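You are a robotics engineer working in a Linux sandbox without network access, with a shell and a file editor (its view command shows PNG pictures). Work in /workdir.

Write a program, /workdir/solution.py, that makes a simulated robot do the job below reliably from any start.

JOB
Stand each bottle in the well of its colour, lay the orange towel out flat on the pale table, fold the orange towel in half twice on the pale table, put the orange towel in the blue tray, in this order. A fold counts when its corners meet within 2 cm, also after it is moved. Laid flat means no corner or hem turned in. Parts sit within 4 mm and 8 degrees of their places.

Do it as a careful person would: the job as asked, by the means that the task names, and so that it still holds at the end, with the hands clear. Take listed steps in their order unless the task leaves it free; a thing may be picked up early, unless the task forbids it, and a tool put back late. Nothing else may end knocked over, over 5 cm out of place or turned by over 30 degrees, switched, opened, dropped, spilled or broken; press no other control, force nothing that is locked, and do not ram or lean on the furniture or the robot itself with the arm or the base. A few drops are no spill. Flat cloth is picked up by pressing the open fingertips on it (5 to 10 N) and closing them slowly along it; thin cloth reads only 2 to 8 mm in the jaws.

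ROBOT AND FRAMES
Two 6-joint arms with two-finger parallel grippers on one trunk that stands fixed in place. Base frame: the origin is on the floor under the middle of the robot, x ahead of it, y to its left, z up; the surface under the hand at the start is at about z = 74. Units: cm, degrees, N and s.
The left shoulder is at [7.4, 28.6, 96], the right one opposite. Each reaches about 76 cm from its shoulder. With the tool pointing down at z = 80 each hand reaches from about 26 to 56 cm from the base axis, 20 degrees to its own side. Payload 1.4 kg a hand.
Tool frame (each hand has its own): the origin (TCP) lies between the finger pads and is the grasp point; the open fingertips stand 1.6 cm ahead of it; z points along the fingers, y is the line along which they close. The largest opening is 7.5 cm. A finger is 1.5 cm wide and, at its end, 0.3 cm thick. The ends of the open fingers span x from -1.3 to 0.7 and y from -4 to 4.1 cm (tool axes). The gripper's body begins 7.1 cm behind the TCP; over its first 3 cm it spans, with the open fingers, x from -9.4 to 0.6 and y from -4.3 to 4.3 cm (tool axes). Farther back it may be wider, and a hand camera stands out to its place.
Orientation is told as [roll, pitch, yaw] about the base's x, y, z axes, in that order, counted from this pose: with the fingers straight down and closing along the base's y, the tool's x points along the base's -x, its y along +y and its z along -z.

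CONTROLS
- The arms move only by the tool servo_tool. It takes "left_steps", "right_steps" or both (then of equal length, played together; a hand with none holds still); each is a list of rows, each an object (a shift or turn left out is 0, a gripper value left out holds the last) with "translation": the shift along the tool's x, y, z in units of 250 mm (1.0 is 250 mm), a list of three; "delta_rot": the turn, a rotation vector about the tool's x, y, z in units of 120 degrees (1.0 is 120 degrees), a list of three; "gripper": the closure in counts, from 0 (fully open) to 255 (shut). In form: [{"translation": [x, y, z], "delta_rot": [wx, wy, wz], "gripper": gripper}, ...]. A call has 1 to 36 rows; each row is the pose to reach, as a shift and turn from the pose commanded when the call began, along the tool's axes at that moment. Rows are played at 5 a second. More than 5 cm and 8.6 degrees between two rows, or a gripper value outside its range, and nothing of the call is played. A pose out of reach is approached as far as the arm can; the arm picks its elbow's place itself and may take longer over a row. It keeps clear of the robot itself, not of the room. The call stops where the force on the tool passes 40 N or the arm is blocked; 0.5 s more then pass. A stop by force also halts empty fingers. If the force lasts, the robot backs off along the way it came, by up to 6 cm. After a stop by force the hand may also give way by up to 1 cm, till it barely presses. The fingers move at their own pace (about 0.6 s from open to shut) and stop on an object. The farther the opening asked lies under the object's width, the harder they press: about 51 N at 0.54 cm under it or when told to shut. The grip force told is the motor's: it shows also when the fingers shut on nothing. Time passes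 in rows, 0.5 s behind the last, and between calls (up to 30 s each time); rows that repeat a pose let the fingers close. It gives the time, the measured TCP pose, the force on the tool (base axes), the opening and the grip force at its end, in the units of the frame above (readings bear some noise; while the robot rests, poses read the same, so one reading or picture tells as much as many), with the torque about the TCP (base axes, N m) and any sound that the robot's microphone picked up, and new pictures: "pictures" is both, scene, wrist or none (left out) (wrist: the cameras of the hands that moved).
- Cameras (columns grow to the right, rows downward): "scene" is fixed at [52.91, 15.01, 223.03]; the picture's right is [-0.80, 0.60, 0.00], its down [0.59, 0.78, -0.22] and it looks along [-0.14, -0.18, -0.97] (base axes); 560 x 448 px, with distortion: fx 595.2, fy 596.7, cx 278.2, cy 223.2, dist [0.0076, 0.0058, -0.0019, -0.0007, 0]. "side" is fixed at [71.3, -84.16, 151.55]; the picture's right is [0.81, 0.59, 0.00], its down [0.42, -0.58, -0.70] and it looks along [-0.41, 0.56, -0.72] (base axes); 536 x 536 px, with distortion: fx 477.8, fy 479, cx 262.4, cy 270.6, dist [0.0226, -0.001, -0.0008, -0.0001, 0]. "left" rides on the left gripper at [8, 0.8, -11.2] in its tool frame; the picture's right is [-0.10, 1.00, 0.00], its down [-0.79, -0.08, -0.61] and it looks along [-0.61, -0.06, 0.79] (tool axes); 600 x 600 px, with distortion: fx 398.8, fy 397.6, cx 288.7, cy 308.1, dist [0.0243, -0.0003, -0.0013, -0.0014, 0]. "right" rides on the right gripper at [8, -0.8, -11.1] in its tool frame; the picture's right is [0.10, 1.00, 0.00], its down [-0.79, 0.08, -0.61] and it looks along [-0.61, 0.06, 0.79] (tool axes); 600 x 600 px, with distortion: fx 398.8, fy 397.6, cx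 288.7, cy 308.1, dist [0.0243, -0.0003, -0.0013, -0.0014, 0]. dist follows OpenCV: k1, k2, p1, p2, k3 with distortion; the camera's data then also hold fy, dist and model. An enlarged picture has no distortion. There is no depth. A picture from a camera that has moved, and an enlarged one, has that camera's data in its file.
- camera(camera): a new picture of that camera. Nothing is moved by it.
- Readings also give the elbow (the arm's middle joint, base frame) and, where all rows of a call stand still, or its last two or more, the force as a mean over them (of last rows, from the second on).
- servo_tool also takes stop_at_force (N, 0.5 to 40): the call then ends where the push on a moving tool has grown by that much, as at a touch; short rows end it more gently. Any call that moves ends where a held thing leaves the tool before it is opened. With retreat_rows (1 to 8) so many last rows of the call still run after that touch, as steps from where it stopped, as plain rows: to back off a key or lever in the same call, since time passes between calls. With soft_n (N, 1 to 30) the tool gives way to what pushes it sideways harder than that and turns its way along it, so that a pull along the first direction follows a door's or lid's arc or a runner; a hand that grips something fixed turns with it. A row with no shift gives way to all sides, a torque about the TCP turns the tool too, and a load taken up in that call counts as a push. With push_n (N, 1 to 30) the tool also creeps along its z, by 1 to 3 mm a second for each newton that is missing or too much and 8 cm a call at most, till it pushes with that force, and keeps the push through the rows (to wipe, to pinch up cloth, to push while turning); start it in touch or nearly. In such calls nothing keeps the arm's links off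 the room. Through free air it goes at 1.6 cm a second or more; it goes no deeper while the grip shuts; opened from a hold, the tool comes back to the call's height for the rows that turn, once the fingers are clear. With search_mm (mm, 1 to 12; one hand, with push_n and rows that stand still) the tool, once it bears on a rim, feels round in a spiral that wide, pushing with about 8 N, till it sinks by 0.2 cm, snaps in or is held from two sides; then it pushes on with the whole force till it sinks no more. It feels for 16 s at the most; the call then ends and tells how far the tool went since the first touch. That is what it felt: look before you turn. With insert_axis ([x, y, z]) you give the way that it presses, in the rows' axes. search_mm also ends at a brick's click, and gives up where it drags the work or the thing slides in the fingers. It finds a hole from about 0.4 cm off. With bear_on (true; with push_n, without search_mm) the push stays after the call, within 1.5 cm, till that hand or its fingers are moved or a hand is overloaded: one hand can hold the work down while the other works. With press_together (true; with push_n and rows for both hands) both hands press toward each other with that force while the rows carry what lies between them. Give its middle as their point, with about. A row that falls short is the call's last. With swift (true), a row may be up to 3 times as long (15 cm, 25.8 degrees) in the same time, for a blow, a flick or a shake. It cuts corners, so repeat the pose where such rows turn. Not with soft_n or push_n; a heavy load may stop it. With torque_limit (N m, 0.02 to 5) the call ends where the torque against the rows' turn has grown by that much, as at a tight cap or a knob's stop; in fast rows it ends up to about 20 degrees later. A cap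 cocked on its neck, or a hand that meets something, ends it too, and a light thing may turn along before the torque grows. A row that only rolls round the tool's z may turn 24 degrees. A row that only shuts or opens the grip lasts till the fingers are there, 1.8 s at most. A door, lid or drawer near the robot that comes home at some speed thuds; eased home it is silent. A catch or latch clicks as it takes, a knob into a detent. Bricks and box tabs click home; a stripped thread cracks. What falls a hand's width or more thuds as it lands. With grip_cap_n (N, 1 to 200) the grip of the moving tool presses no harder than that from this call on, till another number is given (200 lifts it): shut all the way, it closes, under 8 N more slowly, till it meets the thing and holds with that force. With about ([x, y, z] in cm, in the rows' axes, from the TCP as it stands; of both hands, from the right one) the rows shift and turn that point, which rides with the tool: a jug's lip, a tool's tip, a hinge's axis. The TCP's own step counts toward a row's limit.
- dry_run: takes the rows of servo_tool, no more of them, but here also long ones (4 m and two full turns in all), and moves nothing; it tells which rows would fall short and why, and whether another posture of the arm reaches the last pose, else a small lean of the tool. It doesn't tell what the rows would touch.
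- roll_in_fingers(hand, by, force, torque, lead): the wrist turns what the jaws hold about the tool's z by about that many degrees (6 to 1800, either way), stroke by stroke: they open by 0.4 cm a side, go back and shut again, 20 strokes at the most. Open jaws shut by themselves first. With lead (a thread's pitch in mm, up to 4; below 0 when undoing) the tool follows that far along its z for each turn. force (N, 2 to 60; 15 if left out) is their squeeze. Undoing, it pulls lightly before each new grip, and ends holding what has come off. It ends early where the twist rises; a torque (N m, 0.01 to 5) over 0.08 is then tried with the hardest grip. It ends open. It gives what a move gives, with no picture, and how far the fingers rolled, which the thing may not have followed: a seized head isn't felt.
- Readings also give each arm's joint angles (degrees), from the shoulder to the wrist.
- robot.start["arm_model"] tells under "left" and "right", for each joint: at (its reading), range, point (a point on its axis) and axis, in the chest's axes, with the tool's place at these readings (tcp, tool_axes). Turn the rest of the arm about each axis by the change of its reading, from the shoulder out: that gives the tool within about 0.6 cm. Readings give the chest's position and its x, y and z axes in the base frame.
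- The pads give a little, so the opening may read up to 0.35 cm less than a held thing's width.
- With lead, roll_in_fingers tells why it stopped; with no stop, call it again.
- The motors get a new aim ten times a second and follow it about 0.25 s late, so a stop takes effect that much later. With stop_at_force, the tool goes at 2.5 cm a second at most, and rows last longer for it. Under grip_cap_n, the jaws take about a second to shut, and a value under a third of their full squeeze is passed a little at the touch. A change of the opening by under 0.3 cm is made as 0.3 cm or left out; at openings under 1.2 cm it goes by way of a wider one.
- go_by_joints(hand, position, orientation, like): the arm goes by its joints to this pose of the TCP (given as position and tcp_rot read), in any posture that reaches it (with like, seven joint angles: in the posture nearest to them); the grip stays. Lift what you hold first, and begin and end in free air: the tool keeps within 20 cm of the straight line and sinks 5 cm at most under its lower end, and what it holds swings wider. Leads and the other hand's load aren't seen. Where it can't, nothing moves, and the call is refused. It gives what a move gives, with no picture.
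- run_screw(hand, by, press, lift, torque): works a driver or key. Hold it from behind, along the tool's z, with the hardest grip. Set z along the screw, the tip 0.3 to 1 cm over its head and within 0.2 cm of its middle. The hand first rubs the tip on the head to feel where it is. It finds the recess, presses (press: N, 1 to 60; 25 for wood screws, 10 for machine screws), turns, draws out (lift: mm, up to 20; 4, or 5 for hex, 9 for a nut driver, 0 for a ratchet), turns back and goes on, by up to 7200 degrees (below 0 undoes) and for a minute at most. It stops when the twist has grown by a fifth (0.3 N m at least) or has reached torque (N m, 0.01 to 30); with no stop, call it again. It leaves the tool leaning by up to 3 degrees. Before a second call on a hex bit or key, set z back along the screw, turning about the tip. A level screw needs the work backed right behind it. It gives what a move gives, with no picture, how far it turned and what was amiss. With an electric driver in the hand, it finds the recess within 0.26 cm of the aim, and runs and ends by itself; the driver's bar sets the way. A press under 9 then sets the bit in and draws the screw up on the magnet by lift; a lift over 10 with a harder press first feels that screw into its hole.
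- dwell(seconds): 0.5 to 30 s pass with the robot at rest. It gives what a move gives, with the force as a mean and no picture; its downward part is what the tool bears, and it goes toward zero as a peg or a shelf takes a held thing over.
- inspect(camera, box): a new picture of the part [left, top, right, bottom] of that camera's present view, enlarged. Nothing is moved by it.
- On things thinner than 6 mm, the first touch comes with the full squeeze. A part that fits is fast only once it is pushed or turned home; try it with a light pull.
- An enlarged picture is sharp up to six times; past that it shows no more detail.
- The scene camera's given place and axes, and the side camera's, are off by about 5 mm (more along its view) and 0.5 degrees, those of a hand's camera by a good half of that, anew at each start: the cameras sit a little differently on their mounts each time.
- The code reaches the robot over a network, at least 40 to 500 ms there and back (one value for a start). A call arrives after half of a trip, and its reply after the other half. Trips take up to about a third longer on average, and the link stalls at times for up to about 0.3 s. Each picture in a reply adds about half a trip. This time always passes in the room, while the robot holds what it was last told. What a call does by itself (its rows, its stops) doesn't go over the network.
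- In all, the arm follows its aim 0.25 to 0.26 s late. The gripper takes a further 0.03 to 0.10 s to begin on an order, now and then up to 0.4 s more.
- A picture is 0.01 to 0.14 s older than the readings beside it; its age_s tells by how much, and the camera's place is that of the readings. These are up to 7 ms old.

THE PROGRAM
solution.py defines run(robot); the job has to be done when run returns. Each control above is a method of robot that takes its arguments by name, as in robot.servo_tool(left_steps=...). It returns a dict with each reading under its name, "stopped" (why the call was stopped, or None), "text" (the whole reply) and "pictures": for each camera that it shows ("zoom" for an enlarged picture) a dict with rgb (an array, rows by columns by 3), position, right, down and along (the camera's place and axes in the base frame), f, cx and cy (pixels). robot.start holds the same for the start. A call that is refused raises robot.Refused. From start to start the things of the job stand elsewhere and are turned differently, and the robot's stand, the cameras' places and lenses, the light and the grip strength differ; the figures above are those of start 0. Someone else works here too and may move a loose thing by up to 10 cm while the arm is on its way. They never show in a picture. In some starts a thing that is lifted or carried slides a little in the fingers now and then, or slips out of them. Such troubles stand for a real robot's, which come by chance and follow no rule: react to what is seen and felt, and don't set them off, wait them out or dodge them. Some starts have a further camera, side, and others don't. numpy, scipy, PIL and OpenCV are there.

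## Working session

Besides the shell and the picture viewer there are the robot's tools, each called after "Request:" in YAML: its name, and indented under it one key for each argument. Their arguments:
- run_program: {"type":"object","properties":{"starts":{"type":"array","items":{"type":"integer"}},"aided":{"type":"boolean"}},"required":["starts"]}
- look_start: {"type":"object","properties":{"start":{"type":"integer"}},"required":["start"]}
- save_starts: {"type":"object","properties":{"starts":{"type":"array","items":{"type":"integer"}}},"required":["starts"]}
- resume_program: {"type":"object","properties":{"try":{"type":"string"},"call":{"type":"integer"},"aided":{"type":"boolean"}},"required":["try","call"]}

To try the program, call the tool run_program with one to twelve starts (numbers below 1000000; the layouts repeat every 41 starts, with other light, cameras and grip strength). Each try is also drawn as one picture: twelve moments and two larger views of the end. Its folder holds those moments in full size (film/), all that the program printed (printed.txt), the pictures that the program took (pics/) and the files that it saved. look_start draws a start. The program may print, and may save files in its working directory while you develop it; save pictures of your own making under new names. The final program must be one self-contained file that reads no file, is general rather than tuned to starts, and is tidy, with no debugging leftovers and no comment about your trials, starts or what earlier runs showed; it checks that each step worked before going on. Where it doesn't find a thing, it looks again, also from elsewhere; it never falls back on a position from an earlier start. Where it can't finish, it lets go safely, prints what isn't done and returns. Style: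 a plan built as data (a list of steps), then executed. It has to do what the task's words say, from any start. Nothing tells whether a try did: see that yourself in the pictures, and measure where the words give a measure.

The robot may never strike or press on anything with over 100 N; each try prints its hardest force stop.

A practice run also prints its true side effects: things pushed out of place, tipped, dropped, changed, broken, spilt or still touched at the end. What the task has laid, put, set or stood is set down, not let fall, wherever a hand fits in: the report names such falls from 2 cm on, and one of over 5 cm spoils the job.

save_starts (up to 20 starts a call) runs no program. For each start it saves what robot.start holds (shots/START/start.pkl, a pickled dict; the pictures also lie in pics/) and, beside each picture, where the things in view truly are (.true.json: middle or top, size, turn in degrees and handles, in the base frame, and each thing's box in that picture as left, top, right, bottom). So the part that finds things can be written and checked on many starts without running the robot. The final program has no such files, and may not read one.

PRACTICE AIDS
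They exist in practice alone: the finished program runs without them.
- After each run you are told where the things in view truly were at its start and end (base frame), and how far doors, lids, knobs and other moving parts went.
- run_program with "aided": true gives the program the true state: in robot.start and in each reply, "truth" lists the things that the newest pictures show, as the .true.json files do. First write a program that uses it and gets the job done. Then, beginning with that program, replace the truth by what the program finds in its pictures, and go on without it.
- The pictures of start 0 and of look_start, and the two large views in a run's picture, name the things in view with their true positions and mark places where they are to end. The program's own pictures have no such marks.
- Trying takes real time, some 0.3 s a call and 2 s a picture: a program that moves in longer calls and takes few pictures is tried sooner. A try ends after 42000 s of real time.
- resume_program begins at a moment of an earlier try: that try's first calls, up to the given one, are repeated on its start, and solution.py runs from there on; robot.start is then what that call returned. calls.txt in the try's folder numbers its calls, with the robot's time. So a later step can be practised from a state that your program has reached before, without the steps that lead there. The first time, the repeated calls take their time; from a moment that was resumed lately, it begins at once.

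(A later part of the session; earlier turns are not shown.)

```bash
cd /workdir && cat src/p1_base.py
```

```text
"""Stand five bottles in their wells, then flatten, fold and put away a towel.

All lengths are in cm and all angles in degrees, in the robot's base frame.
The arms are first calibrated against the scene camera, using the grain of the table.
run() then builds the plan as a list of steps and carries it out, checking each step.
"""
import itertools
from collections import namedtuple

import cv2
import numpy as np
from scipy.optimize import least_squares, linear_sum_assignment
from scipy.spatial.transform import Rotation

TABLE_Z = 74.0
UP = np.array([0.0, 0.0, 1.0])
HANDS = {"left": 1, "right": -1}
FINGERS_DOWN = np.diag([-1.0, 1.0, -1.0])
FULL_OPENING = 7.5
FINGERTIP = np.array([-0.1, 0.0, 1.6])
WRIST = np.array([-4.4, 0.0, -16.63])
UPPER_ARM, FOREARM, FOREARM_BEND, WRIST_LINK = 26.4, 25.224, 13.76, 7.4
JOINT_RANGE = np.array([[-140, 140], [-88, 118], [20, 175], [-88, 88], [-88, 88], [-118, 118]])
TRAVEL_Z = 88.0

Pose = namedtuple("Pose", "p R")


class Trouble(Exception):
    """An attempt did not go as planned."""


# ---------------------------------------------------------------- geometry

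def turn(axes, degrees):
    return Rotation.from_euler(axes, degrees, degrees=True).as_matrix()


def turn_by(vector):
    return Rotation.from_rotvec(vector, degrees=True).as_matrix()


def turn_vector(matrix):
    return Rotation.from_matrix(matrix).as_rotvec(degrees=True)


def norm(v):
    return np.linalg.norm(v, axis=-1)


def unit(v):
    return np.asarray(v, float) / np.maximum(norm(v), 1e-9)[..., None]


def heading(degrees):
    a = np.radians(degrees)
    return np.stack([np.cos(a), np.sin(a), 0 * a], -1)


def bearing(v):
    return np.degrees(np.arctan2(v[..., 1], v[..., 0]))


def wrapped(degrees):
    return (degrees + 180) % 360 - 180


def at_height(p, z):
    p = np.asarray(p, float)
    return np.stack([p[..., 0], p[..., 1], 0 * p[..., 0] + z], -1)


def attitude(yaw, lean=0.0, side=0.0):
    """Axes of a tool turned by yaw, whose fingers lean toward yaw and to the left of that."""
    yaw, lean, side = np.broadcast_arrays(yaw, lean, side)
    return (turn_by(yaw[..., None] * UP) @ turn_by(np.stack([side, -lean, 0 * yaw], -1))
            @ FINGERS_DOWN)


def yaw_of(R):
    M = R @ FINGERS_DOWN
    return np.degrees(np.arctan2(M[..., 1, 0] - M[..., 0, 1], M[..., 0, 0] + M[..., 1, 1]))


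def combinations(*values):
    return np.array(list(itertools.product(*values)), float).T


def tip_pose(tip, R):
    return Pose(np.asarray(tip, float) - R @ FINGERTIP, R)


def shifted(pose, by):
    return Pose(pose.p + by, pose.R)


def placed(pose, points):
    return pose.p + np.asarray(points, float) @ pose.R.T


def chosen(poses, index):
    return Pose(poses.p[index], poses.R[index])


def stacked(poses):
    return Pose(*map(np.array, zip(*poses)))


def local(pose, points):
    return (points - pose.p) @ pose.R


def circle(radius, z=0.0, count=24):
    return radius * heading(np.arange(count) * 360 / count) + z * UP


def rectangle(length, width):
    return np.array([[1, 1, 0], [-1, 1, 0], [-1, -1, 0], [1, -1, 0]]) * [length / 2, width / 2, 0]


# ---------------------------------------------------------------- arm model

def shoulder(hand):
    return np.array([6.0, 30.0 * HANDS[hand], 96.0])


def skeleton(hand, q):
    """The elbow, the forearm's end, the wrist and the tool's pose at joint angles q."""
    pitch = q[..., 1] + q[..., 2] + q[..., 3] - 180
    out = heading(q[..., 0])

    def link(length, degrees):
        a = np.radians(degrees)[..., None]
        return length * (np.sin(a) * out + np.cos(a) * UP)

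    elbow = shoulder(hand) + 2 * out + link(UPPER_ARM, q[..., 1])
    end = elbow + link(FOREARM, q[..., 1] + q[..., 2] - FOREARM_BEND)
    wrist = end - link(WRIST_LINK, pitch)
    R = (turn_by(q[..., :1] * UP) @ turn("YXZ", np.stack([pitch, q[..., 4], q[..., 5]], -1))
         @ FINGERS_DOWN)
    return elbow, end, wrist, Pose(wrist - R @ WRIST, R)


def forward(hand, q):
    return skeleton(hand, np.asarray(q, float))[3]


def inverse(hand, pose):
    """Joint angles for a pose; one that is too far away gives a straight elbow."""
    w = pose.p + pose.R @ WRIST - shoulder(hand)
    swing = bearing(w)
    M = turn_by(-swing[..., None] * UP) @ pose.R @ FINGERS_DOWN
    pitch = np.arctan2(M[..., 0, 2], M[..., 2, 2])
    tilt = -np.arcsin(np.clip(M[..., 1, 2], -1, 1))
    roll = np.arctan2(M[..., 1, 0], M[..., 1, 1])
    r = norm(w[..., :2]) + WRIST_LINK * np.sin(pitch) - 2
    z = w[..., 2] + WRIST_LINK * np.cos(pitch)
    cosine = (r * r + z * z - UPPER_ARM ** 2 - FOREARM ** 2) / (2 * UPPER_ARM * FOREARM)
    bend = np.arccos(np.clip(cosine, -1, 1))
    lift = np.arctan2(r, z) - np.arctan2(FOREARM * np.sin(bend), UPPER_ARM + FOREARM * np.cos(bend))
    bend = bend + np.radians(FOREARM_BEND)
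    return np.degrees(np.stack(
        [np.radians(swing), lift, bend, np.pi + pitch - lift - bend, tilt, roll], -1))


def joint_errors(q, errors):
    """True minus read joint angles: six zero offsets, and the sag of four joints."""
    lift, fore, pitch, tilt = np.radians(
        [q[..., 1], q[..., 1] + q[..., 2] - FOREARM_BEND, q[..., 1:4].sum(-1) - 180, q[..., 4]])
    lever = np.sin(fore) - 0.35 * np.sin(pitch)
    load = np.stack([0 * lift, (np.sin(lift) + lever) / 2, lever, -np.sin(pitch),
                     -np.sin(tilt) * np.cos(pitch), 0 * lift], -1)
    return errors[:6] + load * np.r_[0, errors[6:10], 0]


# Six joint offsets, four sags, and the shift and turn of the hand camera on its mount.
USUAL_ERRORS = np.r_[np.zeros(6), 0, 0.45, 0.55, 0.13, np.zeros(6)]
ERROR_SPREAD = np.r_[1.2, 0.7, 0.9, 2, 2, 2, [0.25] * 4, [0.22] * 3, [0.25] * 3]


class Arm:
    """One arm: converts between true poses and those that its motors read and are told."""

    def __init__(self, hand, reading):
        self.hand = hand
        self.errors = USUAL_ERRORS
        self.take(reading)
        self.told = self.read
        view = View.of(reading["pictures"][hand])
        self.mount = Pose(local(self.read, view.pose.p), self.read.R.T @ view.pose.R)

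    def take(self, reading):
        self.read = Pose(np.array(reading[self.hand + "_position"], float),
                         turn("xyz", reading[self.hand + "_tcp_rot"]) @ FINGERS_DOWN)
        self.opening = reading[self.hand + "_grip_width"]
        self.force = np.array(reading[self.hand + "_force"], float)

    def truly(self, pose, errors=None):
        q = inverse(self.hand, pose)
        return forward(self.hand, q + joint_errors(q, self.errors if errors is None else errors))

    def joints_for(self, pose):
        q = inverse(self.hand, pose)
        return q - joint_errors(q, self.errors)

    def slack(self, pose):
        """Degrees left before the first joint comes to its end; below 0 is out of reach."""
        q = self.joints_for(pose)
        return np.minimum(q - JOINT_RANGE[:, 0], JOINT_RANGE[:, 1] - q).min(-1)

    def camera_pose(self, read, errors):
        tool = self.truly(read, errors)
        return Pose(tool.p + tool.R @ (self.mount.p + errors[10:13]),
                    tool.R @ turn_by(errors[13:16]) @ self.mount.R)

    @property
    def pose(self):
        return self.truly(self.read)

    @property
    def aim(self):
        return self.truly(self.told)

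    @property
    def tip(self):
        return placed(self.pose, FINGERTIP)

    def between(self, a, b, fractions):
        """Poses on the way from a to b: straight where the joints allow it."""
        t = np.asarray(fractions)[:, None]
        line = a.p + t * (b.p - a.p)
        straight = Pose(line, a.R @ turn_by(t * turn_vector(a.R.T @ b.R)))
        qa, qb = inverse(self.hand, a), inverse(self.hand, b)
        swung = forward(self.hand, qa + t * (qb - qa))
        least = min(0, self.slack(a), self.slack(b)) - 1
        for way in (straight, Pose(line, swung.R)):
            if self.slack(way).min() >= least:
                return way
        return swung


# ---------------------------------------------------------------- pictures

class Grid:
    """A level raster: its rows run along x and its columns along y."""

    def __init__(self, low, high, step):
        self.low, self.step = np.array(low[:2], float), step
        self.shape = tuple(np.ceil((np.array(high[:2]) - self.low) / step).astype(int))

    @classmethod
    def around(cls, centre, radius, step):
        return cls(np.asarray(centre) - radius, np.asarray(centre) + radius, step)

    def point(self, cells, z=TABLE_Z):
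        return at_height(self.low + self.step * np.asarray(cells, float), z)

    def points(self, z=TABLE_Z):
        return self.point(np.moveaxis(np.indices(self.shape), 0, -1), z)

    def pixel(self, points):
        return ((np.asarray(points)[..., :2] - self.low) / self.step)[..., ::-1]


class View:
    """A picture freed of distortion, with the pose of its camera."""

    def __init__(self, rgb, K, pose):
        self.rgb, self.K, self.pose = rgb, K, pose
        self.balance = np.ones(3)

    @classmethod
    def of(cls, picture):
        K = np.array([[picture["f"], 0, picture["cx"]],
                      [0, picture.get("fy", picture["f"]), picture["cy"]], [0, 0, 1]], float)
        rgb = np.ascontiguousarray(picture["rgb"], np.uint8)
        if picture.get("dist") is not None:
            rgb = cv2.undistort(rgb, K, np.array(picture["dist"], float))
        axes = np.array([picture[k] for k in ("right", "down", "along")], float).T
        return cls(rgb, K, Pose(np.array(picture["position"], float), axes))

    def pixel(self, points):
        seen = local(self.pose, np.asarray(points, float)) @ self.K.T
        return seen[..., :2] / np.maximum(seen[..., 2:], 1e-3)

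    def point(self, pixels, z):
        ray = at_height(pixels, 1) @ np.linalg.inv(self.K).T @ self.pose.R.T
        return self.pose.p + ray * (z - self.pose.p[2]) / np.minimum(ray[..., 2:], -1e-3)

    def shows(self, points, border=0):
        px = self.pixel(points)
        return np.all((px >= border) & (px < np.array(self.rgb.shape[1::-1]) - 1 - border), -1)

    def from_above(self, image, grid, z=TABLE_Z):
        """The image, as it falls on a grid at height z."""
        H = self.K @ self.pose.R.T @ np.c_[[0, grid.step, 0], [grid.step, 0, 0],
                                           grid.point([0, 0], z) - self.pose.p]
        flat = cv2.warpPerspective(image, H, grid.shape[::-1],
                                   flags=cv2.INTER_LINEAR | cv2.WARP_INVERSE_MAP)
        rows, columns = np.ogrid[:grid.shape[0], :grid.shape[1]]
        flat[H[2, 0] * columns + H[2, 1] * rows + H[2, 2] < 1] = 0
        return flat


def sample(image, pixels):
    pixels = np.asarray(pixels, np.float32)
    flat = pixels.reshape(-1, pixels.shape[-2] if pixels.ndim > 1 else 1, 2)
    values = cv2.remap(np.asarray(image, np.float32), flat, None, cv2.INTER_LINEAR)
    return values.reshape(pixels.shape[:-1] + image.shape[2:])


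def blurred(image, sigma):
    return cv2.GaussianBlur(np.asarray(image, np.float32), (0, 0), sigma)


def morph(mask, operation, radius):
    disc = cv2.getStructuringElement(cv2.MORPH_ELLIPSE, (2 * radius + 1,) * 2)
    return cv2.morphologyEx(mask.astype(np.uint8), operation, disc) > 0


def hull_mask(shape, pixels):
    mask = np.zeros(shape[:2], np.uint8)
    corners = np.round(np.clip(pixels, -9000, 9000)).astype(np.int32).reshape(-1, 2)
    return cv2.fillConvexPoly(mask, cv2.convexHull(corners), 1) > 0


def patches(mask, least=1):
    """The connected parts of a mask with at least so many pixels, the largest first."""
    count, labels, stats, _ = cv2.connectedComponentsWithStats(mask.astype(np.uint8))
    areas = stats[:, cv2.CC_STAT_AREA]
    return [labels == k for k in 1 + np.argsort(-areas[1:count])[:12] if areas[k] >= least]


# ---------------------------------------------------------------- the robot

OUT_OF_REACH = "out of reach"


class Rig:
    """The robot's controls in terms of true poses and calibrated views."""

    def __init__(self, robot):
        self.robot = robot
        self.arms = {hand: Arm(hand, robot.start) for hand in HANDS}
        self.scene = View.of(robot.start["pictures"]["scene"])
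        self.balance = {camera: np.ones(3) for camera in ("scene", *HANDS)}

    def call(self, control, **arguments):
        try:
            reply = getattr(self.robot, control)(**arguments)
        except self.robot.Refused as refusal:
            raise Trouble(f"{control} was refused: {refusal}") from None
        for arm in self.arms.values():
            if arm.hand + "_position" in reply:
                arm.take(reply)
        return reply

    def look(self, points):
        """An enlarged scene picture that takes in these points."""
        px = self.scene.pixel(points)
        size = np.array(self.scene.rgb.shape[1::-1])
        span = size * np.clip((np.ptp(px, axis=0) / size).max(), 1 / 6, 1)
        corner = np.clip((px.min(0) + px.max(0) - span) / 2, 0, size - span)
        if span[0] > 0.9 * size[0]:
            picture = self.call("camera", camera="scene")["pictures"]["scene"]
        else:
            box = [int(v) for v in (*corner, *(corner + span))]
            picture = self.call("inspect", camera="scene", box=box)["pictures"]["zoom"]
        view = View.of(picture)
        view.pose, view.balance = self.scene.pose, self.balance["scene"]
        dbg_view(self, view, "scene")  #dbg
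        return view

    def look_around(self, centre, radius):
        return self.look(centre + circle(radius))

    def hand_view(self, hand):
        view = View.of(self.call("camera", camera=hand)["pictures"][hand])
        arm = self.arms[hand]
        view.pose, view.balance = arm.camera_pose(arm.read, arm.errors), self.balance[hand]
        dbg_view(self, view, hand)  #dbg
        return view

    def commands(self, ways, speed):
        """For each hand, the poses to tell it row by row so that it passes its waypoints."""
        rows = {hand: [] for hand in ways}
        now = {hand: self.arms[hand].told for hand in ways}

        def told(hand, goal, count):
            arm = self.arms[hand]
            return arm.between(now[hand], forward(hand, arm.joints_for(goal)),
                               np.linspace(0, 1, count + 1))

        def excess(leg):
            angles = norm(turn_vector(leg.R[:-1].transpose(0, 2, 1) @ leg.R[1:]))
            return max(norm(np.diff(leg.p, axis=0)).max() / min(speed / 5, 4.8), angles.max() / 8.3)

        for goals in zip(*ways.values()):
            count = 12
            for attempt in range(6):
                legs = [told(hand, goal, count) for hand, goal in zip(ways, goals)]
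                worst = max(map(excess, legs))
                if attempt and worst <= 1:
                    break
                count = max(1, int(np.ceil(count * worst)))
            for hand, leg in zip(ways, legs):
                rows[hand] += [Pose(p, R) for p, R in zip(leg.p[1:], leg.R[1:])]
                now[hand] = rows[hand][-1]
        return rows

    def steps(self, hand, poses, openings=None):
        origin = self.arms[hand].told
        steps = [{"translation": (local(origin, pose.p) / 25).tolist(),
                  "delta_rot": (turn_vector(origin.R.T @ pose.R) / 120).tolist()} for pose in poses]
        for step, opening in zip(steps, [] if openings is None else openings):
            step["gripper"] = int(round(255 * np.clip(1 - opening / FULL_OPENING, 0, 1)))
        return steps

    def move(self, ways, speed=23.0, opening=None, rest=0, loaded=False, **options):
        """Lead hands through their waypoints together; gives the reason if that was cut short.

        opening is one width for all rows, or a list of widths for the first rows.
        loaded tells that the hands press or pull, and so may rest away from their aim.
        """
        rows = self.commands(ways, speed)
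        count = max(len(next(iter(rows.values()))), np.size(opening)) + rest
        rows = {hand: poses + poses[-1:] * (count - len(poses)) for hand, poses in rows.items()}
        if opening is not None:
            opening = np.pad(np.atleast_1d(opening), (0, count), "edge")
        for first in range(0, count, 36):
            part = slice(first, first + 36)
            widths = None if opening is None else opening[part]
            steps = {hand + "_steps": self.steps(hand, rows[hand][part], widths) for hand in rows}
            reply = self.call("servo_tool", **steps, **options)
            stopped = OUT_OF_REACH if OUT_OF_REACH in reply["text"] else reply["stopped"]
            for hand in rows:
                arm, goal = self.arms[hand], rows[hand][part][-1]
                dbg_move(self, hand, goal, reply, options)  #dbg
                missed = (norm(arm.read.p - goal.p) > 0.45
                          or norm(turn_vector(goal.R.T @ arm.read.R)) > 1.5)
                unturned = norm(turn_vector(goal.R.T @ arm.told.R)) < 1
                if stopped or "push_n" in options or missed and not loaded:
                    arm.told = Pose(arm.read.p, goal.R if options and unturned else arm.read.R)
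                else:
                    arm.told = goal
            if stopped:
                return stopped
        return None

    def travel(self, ways, **options):
        """A move that has to run to its end."""
        stopped = self.move(ways, **options)
        if stopped:
            raise Trouble(stopped)

    def go(self, hand, *poses, **options):
        self.travel({hand: poses}, **options)

    def set_jaws(self, hands, opening, **options):
        return self.move({hand: [self.arms[hand].aim] for hand in hands}, opening=opening,
                         **options)

    def allows(self, hand, poses):
        """Whether the robot's own check finds these poses in reach, one after the other."""
        arm = self.arms[hand]
        steps = self.steps(hand, [forward(hand, arm.joints_for(pose)) for pose in poses])
        try:
            text = self.call("dry_run", **{hand + "_steps": steps})["text"]
        except Trouble:
            return False
        dbg("dry run", poses[-1].p, text)  #dbg
        return "fall short" not in text
```

```bash
cd /workdir && cat src/p2_reach.py
```

```text
# ---------------------------------------------------------------- reaching past things

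Box = namedtuple("Box", "pose half rounding")


def ball(centre, radius):
    return Box(Pose(centre, np.eye(3)), np.zeros(3), radius)


def box_distance(box, points):
    over = np.abs(local(box.pose, points)) - box.half
    return norm(np.maximum(over, 0)) + np.minimum(over.max(-1), 0) - box.rounding


# The plate that bears the arms, and the mast between them.
OWN_BODY = [Box(Pose(np.array([0.0, 0.0, 82.5]), np.eye(3)), np.array([16.7, 42.5, 3.7]), 0.0),
            Box(Pose(np.array([-6.0, 0.0, 125.0]), np.eye(3)), np.array([4.0, 3.0, 40.0]), 2.0)]
ARM_RADIUS = 4.6
# Distance from the fingertip, and the finger's breadth and thickness there.
FINGER_SHAPE = [(0.15, 1.5, 0.3), (1, 1.9, 0.45), (2, 2.4, 0.7), (3, 3.5, 1), (4, 4.8, 1.4),
                (5.5, 7, 2.2)]
# Balls (x, y, z, radius) for the gripper's body, its motor, the wrist and the camera.
HAND_BULK = ([(x, y, -7.4, 1.5) for x in (-0.8, -4.4, -8) for y in (-3.1, 0, 3.1)]
             + [(-4.4, 0, -11.5, 3.3), (*WRIST, 3.5), (4, 0, -11.5, 1.5), (8.9, 0, -12.3, 2.3)])
# A few large balls for the room that the hands leave each other.
HAND_ROOM = [(0, 0, -1, 3.5), (-4.8, 0, -7.5, 8.3), (*WRIST, 4), (8.9, 0, -12.3, 4.2)]


def hand_balls(opening=None):
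    """Balls that stand for a hand; without an opening, for shut fingers and only coarsely."""
    if opening is None:
        return [(0, 0, 0.6, 1), (-1, 0, -3, 2.2)] + HAND_BULK
    return [(0.7 - thick / 2 - share * (broad - thick), side * (opening + thick) / 2,
             FINGERTIP[2] - back, thick / 2) for back, broad, thick in FINGER_SHAPE
            for share in (0, 0.5, 1) for side in (-1, 1)] + HAND_BULK


def arm_balls(hand, poses, balls):
    """Centres and radii of a hand's balls in these poses, and of six more for the forearm."""
    balls = np.array(balls, float)
    elbow, end, _, _ = skeleton(hand, inverse(hand, poses))
    centres = poses.p[..., None, :] + balls[:, :3] @ np.swapaxes(poses.R, -1, -2)
    return (np.concatenate([centres, np.linspace(end, elbow, 6, axis=-2)], -2),
            np.r_[balls[:, 3], [3.8] * 6])


def clearance(hand, poses, obstacles, opening=None, other=None):
    """For each pose, the least gap to the table, the obstacles, the robot and the other hand."""
    centres, radii = arm_balls(hand, poses, hand_balls(opening))
    gaps = [box_distance(box, centres) - radii for box in OWN_BODY + obstacles]
    gaps.append((centres[..., 2] - TABLE_Z - radii)[..., -6 - len(HAND_BULK):])
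    near = centres[..., :-6, :] - shoulder(hand)
    for link in (centres[..., -1:, :] - shoulder(hand), -10 * UP):
        share = np.clip((near * link).sum(-1) / (link * link).sum(-1), 0, 1)
        gaps.append(norm(near - share[..., None] * link) - ARM_RADIUS - radii[:-6])
    if other is not None:
        centres, radii = arm_balls(hand, poses, HAND_ROOM)
        others, sizes = arm_balls(opposite(hand), other, HAND_ROOM)
        gaps.append((norm(centres[..., None, :] - others) - sizes).min(-1) - radii)
    return np.min([gap.min(-1) for gap in gaps], axis=0)


def opposite(hand):
    return "right" if hand == "left" else "left"


def awkwardness(rig, hand, poses, obstacles, opening=None, other=None):
    """A cost for each pose that rises near obstacles and the joints' ends, to infinity."""
    slack = rig.arms[hand].slack(poses)
    cost = np.where(slack > 1.5, 4 * np.clip(1 - slack / 14, 0, 1) ** 2, np.inf)
    fit = np.isfinite(cost)
    if fit.any():
        gap = clearance(hand, chosen(poses, fit), obstacles, opening, other)
        cost[fit] += np.where(gap > 0.15, 5 * np.clip(1 - gap / 2.5, 0, 1) ** 2, np.inf)
    return cost


def swing(hand, a, b, count=3):
    """Waypoints from pose a to pose b, with all joints turning evenly."""
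    return [forward(hand, q)
            for q in np.linspace(inverse(hand, a), inverse(hand, b), count + 1)[1:]]


def route(rig, hand, goal, obstacles):
    """Four waypoints that take a raised hand to a raised goal, clear of the obstacles."""
    arm = rig.arms[hand]
    straight = arm.between(arm.aim, goal, [0.25, 0.5, 0.75, 1])
    ends = inverse(hand, stacked([arm.aim, goal]))
    ahead = forward(hand, [ends[:, 0].mean(), 12, 96, 62, 0, ends[:, 5].mean()])
    ways = [swing(hand, arm.aim, goal, 4), [chosen(straight, k) for k in range(4)],
            swing(hand, arm.aim, ahead, 2) + swing(hand, ahead, goal, 2)]

    def room(way):
        poses = stacked([pose for a, b in zip([arm.aim] + way, way) for pose in swing(hand, a, b)])
        sag = poses.p[:, 2].min() - min(arm.aim.p[2], goal.p[2])
        return min(clearance(hand, poses, obstacles, arm.opening).min(), 3 + sag, 1.5)

    return max(ways, key=room)


def approach(rig, goals, obstacles, **options):
    """Take raised hands to raised goals: together, or else one after the other."""
    def ways(hands):
        return {hand: route(rig, hand, goals[hand], obstacles) for hand in hands}

    stopped = rig.move(ways(goals), **options)
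    if stopped == OUT_OF_REACH and len(goals) > 1:
        for hand in (*goals, *goals):
            stopped = rig.move(ways([hand]), **options)
    if stopped or any(norm(rig.arms[hand].pose.p - goals[hand].p) > 2 for hand in goals):
        raise Trouble(stopped or "the arms are in each other's way")


def raise_hands(rig, obstacles, hands=tuple(HANDS)):
    """Draw low hands up to the height at which they pass over everything."""
    ways = {}
    for hand in hands:
        arm = rig.arms[hand]
        rise = TRAVEL_Z - placed(arm.aim, FINGERTIP)[2]
        if rise > 1:
            shift = at_height(combinations((-6, -3, 0, 3, 6), (-6, -3, 0, 3, 6)).T, rise)
            turns = np.tile(arm.aim.R, (len(shift), 1, 1))
            cost = norm(shift[:, :2]) + sum(np.minimum(awkwardness(
                rig, hand, Pose(arm.aim.p + share * shift, turns), obstacles, arm.opening), 30)
                for share in (0.3, 0.6, 1))
            ways[hand] = [shifted(arm.aim, shift[cost.argmin()])]
    if ways and rig.move(ways):
        for hand, way in ways.items():
            rig.move({hand: way})


# Joint angles that hold an arm over the robot's own plate, or folded back behind it.
RESTING = {
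    "left": [(-60, -3, 103, 70, 0, 0), (-85, -3, 103, 70, 0, 0), (-10, -55, 135, -60, 0, 0)],
    "right": [(-50, -3, 103, 70, 0, 0), (-90, -3, 103, 70, 0, 0), (-115, -3, 103, 70, 0, 0)],
}


def hidden_by(hand, pose, eye, points):
    """Which points an arm in this pose hides from the eye."""
    centres, radii = arm_balls(hand, pose, hand_balls())
    centres = np.vstack([centres, np.linspace(centres[-1], shoulder(hand), 6)]) - eye
    widths = np.arcsin(np.minimum((np.r_[radii, [ARM_RADIUS] * 6] + 1.5) / norm(centres), 1))
    return (unit(points - eye) @ unit(centres).T > np.cos(widths)).any(-1)


def clear_view(rig, points, hands=tuple(HANDS)):
    """Rest those arms that hide any of these points from the scene camera; they must be raised."""
    ways = {}
    for hand in hands:
        now = inverse(hand, rig.arms[hand].aim)
        best = min([now] + RESTING[hand], key=lambda q: 1e-4 * np.abs(now - q).max()
                   + hidden_by(hand, forward(hand, q), rig.scene.pose.p, points).mean())
        if best is not now:
            ways[hand] = route(rig, hand, forward(hand, best), [])
    if ways:
        rig.travel(ways)
```

```bash
cd /workdir && cat src/p3_calibrate.py src/p6_cloth.py
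```

```text
# ---------------------------------------------------------------- calibration

GRAIN_GRID = Grid((16, -45), (88, 55), 0.125)
WOOD = np.array([170.0, 140.0, 98.0])
# Reach from the shoulder, swing toward the middle, height, lean and spin of the hands.
CALIBRATION_STATIONS = [(29, 30, 94, -5, 55), (41, 20, 91, -6, 45), (57, 15, 95, 35, -10),
                        (42, 18, 92, 15, -65), (31, 15, 96, 10, -20)]


def wood_grain(view, reach=300.0):
    """The bare table in a view from above: its grain, where that shows, and its colour."""
    flat = view.from_above(view.rgb, GRAIN_GRID).astype(np.float32)
    soft = blurred(flat, 1.5) + 1
    red, yellow = np.log(soft[..., 0] / soft[..., 1]), np.log(soft[..., 1] / soft[..., 2])
    bare = (soft[..., 1] > 25) & (red > 0.03) & (red < 0.5) & (yellow > 0.12) & (yellow < 0.85)
    bare &= hull_mask(bare.shape, GRAIN_GRID.pixel(view.pose.p + circle(reach)))
    if bare.sum() < 100:
        return 0 * red, bare, None
    bare &= (abs(red - np.median(red[bare])) < 0.1) & (abs(yellow - np.median(yellow[bare])) < 0.2)
    colour = np.median(soft[bare], axis=0)
    bare = morph(bare, cv2.MORPH_ERODE, 3)

    def mean(image, sigma):
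        return blurred(image * bare, sigma) / (blurred(bare, sigma) + 1e-4)

    light = np.log(flat.mean(2) + 5)
    grain = mean(light, 0.9) - mean(light, 3)
    return bare * grain / np.sqrt(mean(grain ** 2, 5) + 1e-5), bare, colour


def match_grain(chart, view, search):
    """Pairs of table points: where the view puts a patch of grain, and where the chart has it."""
    half = 20
    grain, bare, _ = wood_grain(view, 1.5 * (view.pose.p[2] - TABLE_Z))
    usable = cv2.blur((bare & (chart != 0)).astype(np.float32), (2 * half + 1,) * 2) > 0.75
    wide = half + search
    pairs = []
    for i, j in itertools.product(*(range(wide, n - wide, 24) for n in chart.shape)):
        if not usable[i, j]:
            continue
        score = cv2.matchTemplate(chart[i - wide:i + wide + 1, j - wide:j + wide + 1],
                                  grain[i - half:i + half + 1, j - half:j + half + 1],
                                  cv2.TM_CCOEFF_NORMED)
        a, b = np.unravel_index(score.argmax(), score.shape)
        if score[a, b] > 0.4 and min(a, b) > 0 and max(a, b) < 2 * search:
            fine = [0.5 * (s[0] - s[2]) / (s[0] - 2 * s[1] + s[2] - 1e-9)
                    for s in (score[a - 1:a + 2, b], score[a, b - 1:b + 2])]
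            pairs.append([(i, j), (i + a - search + fine[0], j + b - search + fine[1])])
    return GRAIN_GRID.point(np.reshape(pairs, (-1, 2, 2)))


def locate_camera(chart, view):
    """The pose at which a hand camera's view fits the chart of the grain, or None."""
    view = View(view.rgb, view.K, view.pose)
    for search, tolerance, share in ((40, 0.3, 0.0), (10, 0.15, 0.3), (4, 0.15, 0.55)):
        pairs = match_grain(chart, view, search)
        if len(pairs) < 10:
            return None
        H, agree = cv2.findHomography(pairs[:, 0, :2], pairs[:, 1, :2], cv2.RANSAC, tolerance)
        if H is None or agree.sum() < max(8 + 20 * share, share * len(pairs)):
            return None
        pairs = pairs[agree[:, 0] > 0]

        def misfit(change):
            rays = (pairs[:, 0] - view.pose.p) @ turn_by(change[3:]).T
            eye = view.pose.p + change[:3]
            miss = eye + rays * (TABLE_Z - eye[2]) / rays[:, 2:] - pairs[:, 1]
            return np.r_[miss[:, :2].ravel() / 0.04, change / [1, 1, 1, 3, 3, 3]]

        change = least_squares(misfit, np.zeros(6), loss="soft_l1").x
        view.pose = Pose(view.pose.p + change[:3], turn_by(change[3:]) @ view.pose.R)
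    return view.pose


def recharted(pose, change):
    """A pose after the chart is shifted, turned and scaled (in per cent) on the table."""
    middle, R = np.array([45.0, 0.0, TABLE_Z]), turn("z", change[2])
    return Pose(middle + (pose.p - middle) @ R.T * (1 + change[3] / 100) + at_height(change, 0),
                R @ pose.R)


def fit_errors(rig, sightings):
    """Set the arms' errors from (read tool pose, seen camera pose) pairs; gives the chart's."""
    known = {hand: [stacked(poses) for poses in zip(*pairs)]
             for hand, pairs in sightings.items() if pairs}

    def misfit(values):
        terms = [values[:4] / [1.4, 1.4, 0.6, 0.6]]
        for (hand, arm), errors in zip(rig.arms.items(), values[4:].reshape(2, -1)):
            terms.append((errors - USUAL_ERRORS) / ERROR_SPREAD)
            if hand in known:
                model = arm.camera_pose(known[hand][0], errors)
                seen = recharted(known[hand][1], values[:4])
                miss = np.c_[(seen.p - model.p) / 0.1,
                             turn_vector(seen.R @ model.R.transpose(0, 2, 1)) / 0.22]
                terms.append((miss / (1 + (norm(miss)[:, None] / 6) ** 2) ** 0.3).ravel())
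        return np.concatenate(terms)

    values = np.concatenate([np.zeros(4)] + [arm.errors for arm in rig.arms.values()])
    values = least_squares(misfit, values, max_nfev=15).x
    for arm, errors in zip(rig.arms.values(), values[4:].reshape(2, -1)):
        arm.errors = errors
    dbg("calibration", [len(s) for s in sightings.values()], values[:4], "cost", np.sum(misfit(values) ** 2))  #dbg
    return values[:4]


def chart_table(rig):
    """The grain of the table as the scene camera sees it."""
    tiles = [wood_grain(rig.look_around(np.array([x, y, TABLE_Z]), 24))
             for x, y in itertools.product((38, 66), (-15, 22))]
    colours = [colour for _, _, colour in tiles if colour is not None]
    if not colours:
        raise Trouble("the table is not in the picture")
    rig.balance["scene"] = WOOD / np.mean(colours, axis=0)
    cover = np.maximum(sum(bare.astype(int) for _, bare, _ in tiles), 1)
    return (sum(grain for grain, _, _ in tiles) / cover).astype(np.float32)


def calibrate(rig):
    """Find how the arms and the cameras truly lie, and the cameras' colour casts."""
    rig.travel({hand: [Pose(np.clip(arm.aim.p, [0, -30, 96], [60, 30, 130]), arm.aim.R)]
                for hand, arm in rig.arms.items()})
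    clear_view(rig, Grid((26, -30), (70, 35), 6).points().reshape(-1, 3))
    chart = chart_table(rig)
    sightings, colours = {hand: [] for hand in HANDS}, {hand: [] for hand in HANDS}
    change = np.zeros(4)
    for visit, (reach, swing, z, lean, spin) in enumerate(2 * CALIBRATION_STATIONS):
        again = visit >= len(CALIBRATION_STATIONS)
        if again and min(map(len, sightings.values())) >= 4:
            break
        rig.travel({hand: [Pose(at_height(shoulder(hand) + (reach + 2 * again)
                                          * heading(-side * swing), z),
                                attitude(-side * swing, lean) @ turn("z", -side * spin))]
                    for hand, side in HANDS.items()}, opening=0.0, rest=1)
        for hand, arm in rig.arms.items():
            view = rig.hand_view(hand)
            view.pose = recharted(view.pose, -change)
            seen = locate_camera(chart, view)
            if seen is not None and norm(turn_vector(seen.R @ view.pose.R.T)) < 12:
                sightings[hand].append((arm.read, seen))
                colours[hand].append(wood_grain(view, 45)[2])
        change = fit_errors(rig, sightings)
    if min(map(len, sightings.values())) < 2:
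        raise Trouble("the hand cameras could not be matched to the scene camera")
    rig.scene.pose = recharted(rig.scene.pose, change)
    for hand in HANDS:
        rig.balance[hand] = WOOD / np.median(colours[hand], axis=0)


# ---------------------------------------------------------------- handling cloth

PINCH_OPENING = 4.5
PINCH_DEPTH = 0.45
EMPTY_JAWS = 0.1

# A place on the cloth, and the bearing of the line along which the fingers close there.
Pinch = namedtuple("Pinch", "point across")


def pinch_posture(rig, hand, pinch, obstacles, other, freedom):
    """The cost and the pose of the best way to pinch; freedom tells how far the jaws may turn."""
    off, flip, lean = combinations(range(-75, 76, 15), (90, -90), range(-30, 41, 10))
    R = attitude(pinch.across + flip + off, lean)
    cost = (off / freedom) ** 2 + (lean / 25) ** 2
    for z in (TABLE_Z, TABLE_Z + 7, TRAVEL_Z):
        fit = np.isfinite(cost)
        if fit.any():
            beside = other and shifted(other, max(z - other.p[2], 0) * UP)
            cost[fit] += awkwardness(rig, hand, tip_pose(at_height(pinch.point, z), R[fit]),
                                     obstacles, PINCH_OPENING, beside) / 2
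    return cost.min(), tip_pose(at_height(pinch.point, TABLE_Z), R[cost.argmin()])


def plan_pinches(rig, pinches, obstacles, freedom=20.0):
    """The cost and the poses for one or two pinches, each given to the hand that suits it."""
    plans = []
    for hands in itertools.permutations(HANDS, len(pinches)):
        poses, costs = {}, {}
        for hand, pinch in list(zip(hands, pinches)) * len(pinches):
            costs[hand], poses[hand] = pinch_posture(rig, hand, pinch, obstacles,
                                                     poses.get(opposite(hand)), freedom)
        plans.append((sum(costs.values()), poses))
    return min(plans, key=lambda plan: plan[0])


def lifted(poses, height):
    return {hand: [shifted(pose, height * UP)] for hand, pose in poses.items()}


def hover(rig, poses, obstacles):
    approach(rig, {hand: way[0] for hand, way in lifted(poses, TRAVEL_Z - TABLE_Z).items()},
             obstacles, opening=PINCH_OPENING)


def pinch_cloth(rig, poses):
    """From above: press the open fingertips on the cloth, close them along it and lift it."""
    rig.travel({hand: [shifted(pose, z * UP) for z in (3, 1.5, 0.6)]
                for hand, pose in poses.items()}, opening=PINCH_OPENING, loaded=True)
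    widths = [PINCH_OPENING] * 3 + [*np.linspace(PINCH_OPENING, 1.3, 8), 0]
    rubbing = {hand: [Pose(placed(rig.arms[hand].aim, [0.12 * (k % 2), 0, 0]), pose.R)
                      for k in range(1, len(widths) + 1)] for hand, pose in poses.items()}
    if rig.move(rubbing, opening=widths, push_n=6):
        rig.set_jaws(poses, 0.0, push_n=6)
    rig.travel(lifted(poses, 4), speed=8)
    check_hold(rig, poses)


def check_hold(rig, hands):
    for hand in hands:
        if not EMPTY_JAWS < rig.arms[hand].opening < 2.5:
            raise Trouble(f"the {hand} hand holds no cloth")


def carry(rig, tips, yaws, obstacles, ends=None, **options):
    """Lead fingertips through their points, the hands turned about as yaws tells.

    ends may give the tool axes that the hands are to have at their last points.
    """
    off, lean, side = combinations(range(-75, 76, 25), range(-90, 91, 15), range(-90, 91, 15))
    off, lean, side = np.array([off, lean, side])[:, np.hypot(lean, side) <= 100]
    poses = {hand: arm.aim for hand, arm in rig.arms.items()}
    ways = {hand: [] for hand in tips}
    for points in zip(*tips.values()):
        before = {hand: inverse(hand, poses[hand]) for hand in tips}
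        poses.update({hand: tip_pose(tip, poses[hand].R) for hand, tip in zip(tips, points)})
        for hand, tip in zip(tips, points):
            if ends and len(ways[hand]) == len(tips[hand]) - 1:
                poses[hand] = tip_pose(tip, ends[hand])
            else:
                choice = tip_pose(tip, attitude(yaws[hand] + off, lean, side))
                cost = ((off / 40) ** 2 + (lean ** 2 + side ** 2) / 60 ** 2
                        + (norm(inverse(hand, choice) - before[hand]) / 90) ** 2
                        + awkwardness(rig, hand, choice, obstacles, other=poses[opposite(hand)]))
                if np.isinf(cost.min()):
                    raise Trouble(f"the {hand} hand cannot reach {np.round(tip)}")
                poses[hand] = chosen(choice, cost.argmin())
            ways[hand].append(poses[hand])
    stopped = rig.move(ways, loaded=len(tips) > 1, **options)
    if stopped and (stopped == OUT_OF_REACH or "stop_at_force" not in options):
        raise Trouble(stopped)
    check_hold(rig, tips)


def let_go(rig, hands, obstacles):
    rig.set_jaws(hands, [1.5, 2.5, 3.5], loaded=True)
    raise_hands(rig, obstacles, hands)
```

```bash
cd /workdir && cat src/dbg.py src/tcommon.py src/t5.py dev/build.py dev/last.sh dev/mkres.py dev/fake.py
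```

```text
# ---- development only
import pickle, traceback, sys, time
np.set_printoptions(precision=2, suppress=True, linewidth=220)
_LOG = open('log.txt', 'w', buffering=1)
_S = dict(n=0, t=0, truth={}, views=0, last=None)
def _f(x): return round(float(x), 2) if isinstance(x, (float, np.floating)) else x
def dbg(*a): print('[%d %.0fs]' % (_S['n'], _S['t']), *map(_f, a), file=_LOG)
def dbg_move(rig, hand, goal, reply, options):
    arm = rig.arms[hand]
    dbg('   mv', hand[0], 'tip', arm.tip, 'err', arm.read.p - goal.p, norm(turn_vector(goal.R.T @ arm.read.R)), 'F', arm.force, 'w', arm.opening, options or '', reply['stopped'] or '',
        [l for l in reply['text'].split('\n') if not l.startswith(('left_', 'right_', 'chest', 'time', 'left joints', 'right joints', 'stopped in'))] or '')
def dbg_view(rig, view, name):
    _S['views'] += 1
    view.id = _S['n']
    with open('views.pkl', 'ab') as f:
        pickle.dump(dict(n=_S['n'], name=name, jpg=cv2.imencode('.jpg', view.rgb, [1, 97, cv2.IMWRITE_JPEG_SAMPLING_FACTOR, cv2.IMWRITE_JPEG_SAMPLING_FACTOR_444])[1], K=view.K, pose=tuple(view.pose), balance=view.balance, truth=dict(_S['truth']),
                         tools={h: tuple(a.pose) for h, a in rig.arms.items()}, openings={h: a.opening for h, a in rig.arms.items()}), f)
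def dbg_img(name, rgb): cv2.imwrite('d%03d_%s.jpg' % (_S['n'], name), np.ascontiguousarray(rgb[..., ::-1]))
def truth(name): return _S['truth'].get(name)
def _take_truth(reply):
    for t in reply.get('truth') or []: _S['truth'][t['name']] = t
_call = Rig.call
def _logged(self, control, **k):
    _S['n'] += 1
    reply = _call(self, control, **k)
    _S['t'] = reply.get('time', _S['t']); _S['last'] = reply
    _take_truth(reply)
    return reply
Rig.call = _logged
def save_cal(rig):
    pickle.dump(dict(errors={h: a.errors for h, a in rig.arms.items()}, scene=tuple(rig.scene.pose), balance=rig.balance), open('cal.pkl', 'wb'))
AREA=np.array([[18,-42,74],[72,-42,74],[72,15,74],[18,15,74.]])
def corners(rig,side=True):
    rig.look(AREA)
    if side: rig.call('inspect',camera='side',box=[170,60,430,320])
    t=truth('orange towel');dbg('towel',{k:v for k,v in t.items() if k not in('name','box','corners')});return np.array(t['own_corners'])
def true_obstacles():
    o=[]
    for n,t in _S['truth'].items():
        if 'foot_top_z' in t and t['tilt']<20: o.append(Box(Pose(np.array(t['centre']),turn('z',t['yaw'])),np.array(t['size'])/2,0.))
    return o

GRID=Grid((20,-35),(52,5),4).points().reshape(-1,3)
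def pinch_pair(rig,a,b,toward,O,inset=1.3,kinds=('diag','diag')):
    e=unit(at_height(b-a,0));d=np.cross(UP,e);d*=np.sign(d@toward)
    P=[Pinch(p+inset*unit(d+s*e),bearing(d+s*e)) if k=='diag' else Pinch(p+inset*s*e+1.5*d,bearing(e)) for p,s,k in ((a,1,kinds[0]),(b,-1,kinds[1]))]
    cost,poses=plan_pinches(rig,P,O);dbg('cost',cost,{h:(yaw_of(p.R),p.R[:,2]) for h,p in poses.items()})
    hover(rig,poses,O);pinch_cloth(rig,poses)
    for h in poses: rig.hand_view(h)
    dbg('held',truth('orange towel')['own_corners'])
    return {h:placed(p,FINGERTIP) for h,p in poses.items()},{h:yaw_of(p.R) for h,p in poses.items()},d
def sweep_off(rig,hands,d,O):
    rig.set_jaws(hands,2.0,loaded=True)
    rig.travel({h:[tip_pose(at_height(rig.arms[h].tip+s*d,z),rig.arms[h].aim.R) for s,z in ((2.5,75.6),(4.5,75.))] for h in hands},speed=6)
    raise_hands(rig,O,hands)
def run(robot):
    rig=resumed_rig(robot);O=true_obstacles();yc=-14
    try:
        rig.move({'right':[shifted(rig.arms['right'].aim,np.array([1,-3,13]))]});raise_hands(rig,O)
        R={'left':attitude(0,-10),'right':attitude(0,-25)}
        P=lambda x,z:{h:tip_pose([x,-13+9.5*s,z],R[h]) for h,s in HANDS.items()}
        approach(rig,P(34,86),O,opening=7.5)
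        rig.travel({h:[P(34,77)[h],P(34,75.3)[h]] for h in HANDS},speed=10)
        rig.move({h:[P(31,75.0)[h],P(20.5,75.0)[h]] for h in HANDS},speed=6);corners(rig)
        raise_hands(rig,O);clear_view(rig,GRID);c=corners(rig)
        base,yaws,d=pinch_pair(rig,c[1],c[0],heading(0),O)
        def path(*sh): return {h:[base[h]+s*d+z*UP for s,z in sh] for h in base}
        carry(rig,path((0,14),(0,26),(0,35)),yaws,O,speed=14);corners(rig)
        carry(rig,path((-2,28),(-1,23)),yaws,O,speed=14);c=corners(rig)
        e=unit(at_height(c[3]-c[2],0));d=np.cross(UP,e)
        base={'left':at_height(c[2]+.9*(e-d),74),'right':at_height(c[3]-.9*(e+d),74)}
        carry(rig,path((-14,16),(-6,9),(-1,4),(0,2)),yaws,O,speed=10);corners(rig)
        let_go(rig,HANDS,O);clear_view(rig,GRID);c=corners(rig)
        a=(c[1]+c[2])/2
        base,yaws,d2=pinch_pair(rig,a,a-21.8*d,e,O,kinds=('diag','crease'))
        d=d2
        carry(rig,path((2,9),(8,14)),yaws,O,speed=10);c=corners(rig)
        far=(at_height((c[0]+c[3])/2,74)-list(base.values())[0])@d-0.9
        carry(rig,path((far-10,12),(far-4,7),(far,3)),yaws,O,speed=10);corners(rig)
        let_go(rig,HANDS,O);clear_view(rig,GRID);c=corners(rig)
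    except Trouble as e: print('trouble',e);corners(rig)
import sys,glob,re
src=''.join(open(f).read() for f in sorted(glob.glob('/workdir/src/p[0-9]*.py')))
if sys.argv[1:]==['final']:
    src=''.join(l for l in src.splitlines(True) if not l.rstrip().endswith('#dbg')).rstrip()+'\n'
else:
    open('/workdir/dev/sol.py','w').write(src+'\ndef dbg(*a):\n    if VERBOSE: print(*a)\nVERBOSE=False\ndef dbg_img(*a): pass\ndef dbg_view(*a): pass\ndef dbg_move(*a): pass\ndef truth(n): return None\ndef save_cal(r): pass\nnp.set_printoptions(precision=2,suppress=True,linewidth=200)\n')
    src+=open('/workdir/src/dbg.py').read()
    for t in sys.argv[1:]: src+=open(f'/workdir/src/{t}.py').read()
compile(src,'solution.py','exec')
open('/workdir/solution.py','w').write(src);print(len(src.splitlines()),'lines')
#!/bin/bash
# last.sh cols size: log digest and pictures of the newest resumed run
d=$(ls -d /workdir/runs/* | tail -1); date; echo $d
grep -vE "^\[[0-9]+ [0-9]+s\]    mv .* w [0-9.]+ +$" $d/log.txt | sed "s/np.float64//g; s/array//g; s/'centre.*'own_corners'://; s/err \[[^]]*\]//" | sed -E 's/([0-9]\.[0-9]{2})[0-9]+/\1/g' | cut -c1-190
rm -f $d/pics/07[0-8]*; python3 /workdir/dev/m.py $(basename $d) ${1:-5} ${2:-340} '[0-9]*'
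import sys,pickle,base64
b=base64.b64encode(open(f'/workdir/runs/{sys.argv[1]}/cal.pkl','rb').read()).decode()
open('/workdir/src/res.py','w').write(f'''
import base64
def resumed_rig(robot):
    cal=pickle.loads(base64.b64decode({b!r}))
    start=dict(robot.dwell(seconds=0.5));start['pictures']={{}}
    for c in ('left','right','scene'):
        o=robot.camera(camera=c);start['pictures'][c]=o['pictures'][c];_take_truth(o)
    class Proxy:
        def __getattr__(self,k): return start if k=='start' else getattr(robot,k)
    rig=Rig(Proxy());_S['n']=4
    for h,a in rig.arms.items(): a.errors=cal['errors'][h]
    rig.scene.pose=Pose(*cal['scene']);rig.balance=cal['balance'];save_cal(rig)
    return rig
''')
# offline stand-in for the robot: ideal servo, no physics
from sol import *
import sol,pickle
from common import load
class Fake:
    class Refused(Exception): pass
    def __init__(s,start): s.start=load(start);s.r={k:v for k,v in s.start.items() if k!='pictures'};s.t=0;s.hold=0.3
    def servo_tool(s,**k):
        for h in HANDS:
            st=k.get(h+'_steps')
            if not st: continue
            assert len(st)<=36
            p=np.array(s.r[h+'_position'],float);R=turn('xyz',s.r[h+'_tcp_rot'])@FINGERS_DOWN;lp,lR=p,R
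            for row in st:
                q,Q=p+R@np.array(row['translation'])*25,R@turn_by(np.array(row['delta_rot'])*120)
                assert norm(q-lp)<5 and norm(turn_vector(lR.T@Q))<8.6,(norm(q-lp),norm(turn_vector(lR.T@Q)))
                j=inverse(h,Pose(q,Q));sl=np.minimum(j-JOINT_RANGE[:,0],JOINT_RANGE[:,1]-j).min();cl=clearance(h,Pose(q,Q),[],4.)
                if sl<-.5 or cl<-.2: print('  !!',h,q,j,'slack %.1f clear %.1f'%(sl,cl))
                lp,lR=q,Q
                if 'gripper' in row: s.r[h+'_grip_width']=max(s.hold,7.5*(1-row['gripper']/255))
            s.r[h+'_position']=lp;s.r[h+'_tcp_rot']=Rotation.from_matrix(lR@FINGERS_DOWN).as_euler('xyz',degrees=True);n=len(st)
        s.t+=n/5+.5
        return dict(s.r,stopped=None,text='',time=s.t)
```

```bash
cd /workdir && tail -25 runs/012_start22/calls.txt | cut -c1-150; cat runs/012_start22/log.txt | cut -c1-200 | head -60; cat dev/common.py dev/m.py dev/v.py; nproc; free -g
```

```text
48 81.5 s camera
49 82.5 s servo_tool
50 83.9 s servo_tool
51 85.2 s servo_tool
52 85.3 s inspect
53 85.6 s camera
54 88.3 s servo_tool
55 95.0 s servo_tool
56 102.7 s servo_tool
57 102.8 s camera
58 104.6 s servo_tool
59 107.7 s servo_tool
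60 108.8 s dwell
61 109.1 s camera
62 109.3 s camera
63 109.6 s camera
64 113.8 s servo_tool
65 113.9 s inspect
66 120.0 s servo_tool
67 120.2 s inspect
68 120.4 s inspect
69 121.9 s servo_tool
70 123.4 s servo_tool
71 123.5 s inspect
72 123.8 s inspect
[5 114s]    mv l tip [ 71.32  -1.05 120.59] err [ 0.3  -0.05  0.08] 0.34 F [-7.4  3.3 -3.2] w 0.25   
[5 114s]    mv r tip [ 71.11 -27.25 120.46] err [ 0.12 -0.23 -0.03] 0.97 F [0.2 0.3 0.7] w 0.25   
[6 114s] towel {'centre': [71.5, -12.2, 99.3], 'top_z': 121.3, 'own_corners': [[72.8, -26.9, 121.1], [71.8, -1.5, 121.3], [76.6, 1.0, 77.4], [68.7, -27.2, 78.0]], 'lies_open': 0.14}
[7 120s]    mv l tip [26.57 -1.56 77.12] err [ 0.57 -0.53  0.15] 1.52 F [ 0.7 -0.6  0.5] w 0.25   
[7 120s]    mv r tip [ 26.73 -27.05  76.97] err [ 0.74 -0.07 -0.01] 1.56 F [-1.8  2.6  0.9] w 0.25   
[9 120s] towel {'centre': [44.8, -12.3, 74.6], 'top_z': 78.8, 'own_corners': [[28.8, -27.4, 76.0], [27.6, -1.8, 76.2], [67.6, 1.9, 74.3], [66.1, -27.9, 74.3]], 'lies_open': 0.88}
[10 122s]    mv l tip [26.3  -0.96 77.18] err [0.31 0.03 0.19] 0.18 F [ 0.2 -0.4  0.2] w 2.06   
[10 122s]    mv r tip [ 26.62 -27.32  76.94] err [ 0.68 -0.32 -0.04] 0.99 F [0.2 2.2 0.9] w 2.06   
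[11 123s]    mv l tip [23.64 -0.74 75.58] err [1.86 0.23 0.61] 0.66 F [ 0.4 -1.4  0.8] w 2.06   ['left hand out of reach, approached as far as the arm can: row 4 (row 4: the arm would meet the other a
[11 123s]    mv r tip [ 23.7  -27.68  75.25] err [ 1.62 -0.32  0.28] 0.63 F [ 0.8  1.  -1.6] w 2.06   ['left hand out of reach, approached as far as the arm can: row 4 (row 4: the arm would meet the o
[13 123s] towel {'centre': [44.7, -12.3, 74.4], 'top_z': 76.6, 'own_corners': [[27.5, -26.8, 74.5], [25.6, 1.5, 75.9], [67.6, 1.9, 74.3], [66.1, -27.9, 74.3]], 'lies_open': 0.92}
import pickle,json,glob,os,numpy as np,cv2
def load(s): return pickle.load(open(f'/workdir/shots/{s}/start.pkl','rb'))
def truth(s):
    T={}
    for f in glob.glob(f'/workdir/shots/{s}/pics/*.true.json'):
        for t in json.load(open(f))['things']: T[t['name']]=t
    return T
def montage(ims,cols,path,labels=None,size=None):
    ims=[np.ascontiguousarray(i) for i in ims]
    if size: ims=[cv2.resize(i,(int(i.shape[1]*size/max(i.shape[:2])),int(i.shape[0]*size/max(i.shape[:2]))),interpolation=cv2.INTER_AREA) for i in ims]
    h=max(i.shape[0] for i in ims);w=max(i.shape[1] for i in ims)
    rows=(len(ims)+cols-1)//cols
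    M=np.zeros((rows*h,cols*w,3),np.uint8)
    for k,i in enumerate(ims):
        i=i.copy()
        if labels: cv2.putText(i,str(labels[k]),(5,20),0,0.6,(255,255,0),2)
        M[k//cols*h:k//cols*h+i.shape[0],k%cols*w:k%cols*w+i.shape[1]]=i
    cv2.imwrite(path,M[:,:,::-1])
#!/usr/bin/env python3
# m.py rundir cols size names...
import sys,glob,cv2
sys.path.insert(0,'/workdir/dev')
from common import *
d=sorted(glob.glob('/workdir/runs/'+sys.argv[1]+'*'))[0];cols=int(sys.argv[2]);size=int(sys.argv[3])
fs=[]
for n in sys.argv[4:]:
    fs+=sorted(glob.glob(f'{d}/pics/{n}*.png')+glob.glob(f'{d}/{n}*.png')+glob.glob(f'{d}/{n}*.jpg'))
montage([cv2.imread(f)[:,:,::-1] for f in fs],cols,'/workdir/viz/a.jpg',[os.path.basename(f)[:-4] for f in fs],size)
print(len(fs),'pictures')
#!/usr/bin/env python3
# v.py run cols size first last [name]: views from views.pkl
import sys,glob,cv2
sys.path.insert(0,'/workdir/dev')
from common import *
def views(run):
    import sol
    out=[]
    with open(f'/workdir/runs/{run}/views.pkl','rb') as f:
        while True:
            try: d=pickle.load(f)
            except EOFError: break
            v=sol.View(cv2.imdecode(d['jpg'],1),d['K'],sol.Pose(*d['pose']));v.balance=d['balance'];v.n=d['n'];v.name=d['name'];v.truth=d['truth'];v.tools={h:sol.Pose(*p) for h,p in d['tools'].items()};v.openings=d['openings'];out.append(v)
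    return out
if __name__=='__main__':
    a=sys.argv;V=[v for v in views(a[1]) if int(a[4])<=v.n<=int(a[5]) and (len(a)<7 or v.name in a[6:])]
    montage([v.rgb for v in V],int(a[2]),'/workdir/viz/a.jpg',[v.n for v in V],int(a[3]));print(len(V))
2
               total        used        free      shared  buff/cache   available
Mem:               3           0           3           0           0           3
Swap:              0           0           0
```

```bash
cd /workdir && python3 dev/build.py res tcommon t5
```

```text
976 lines
```

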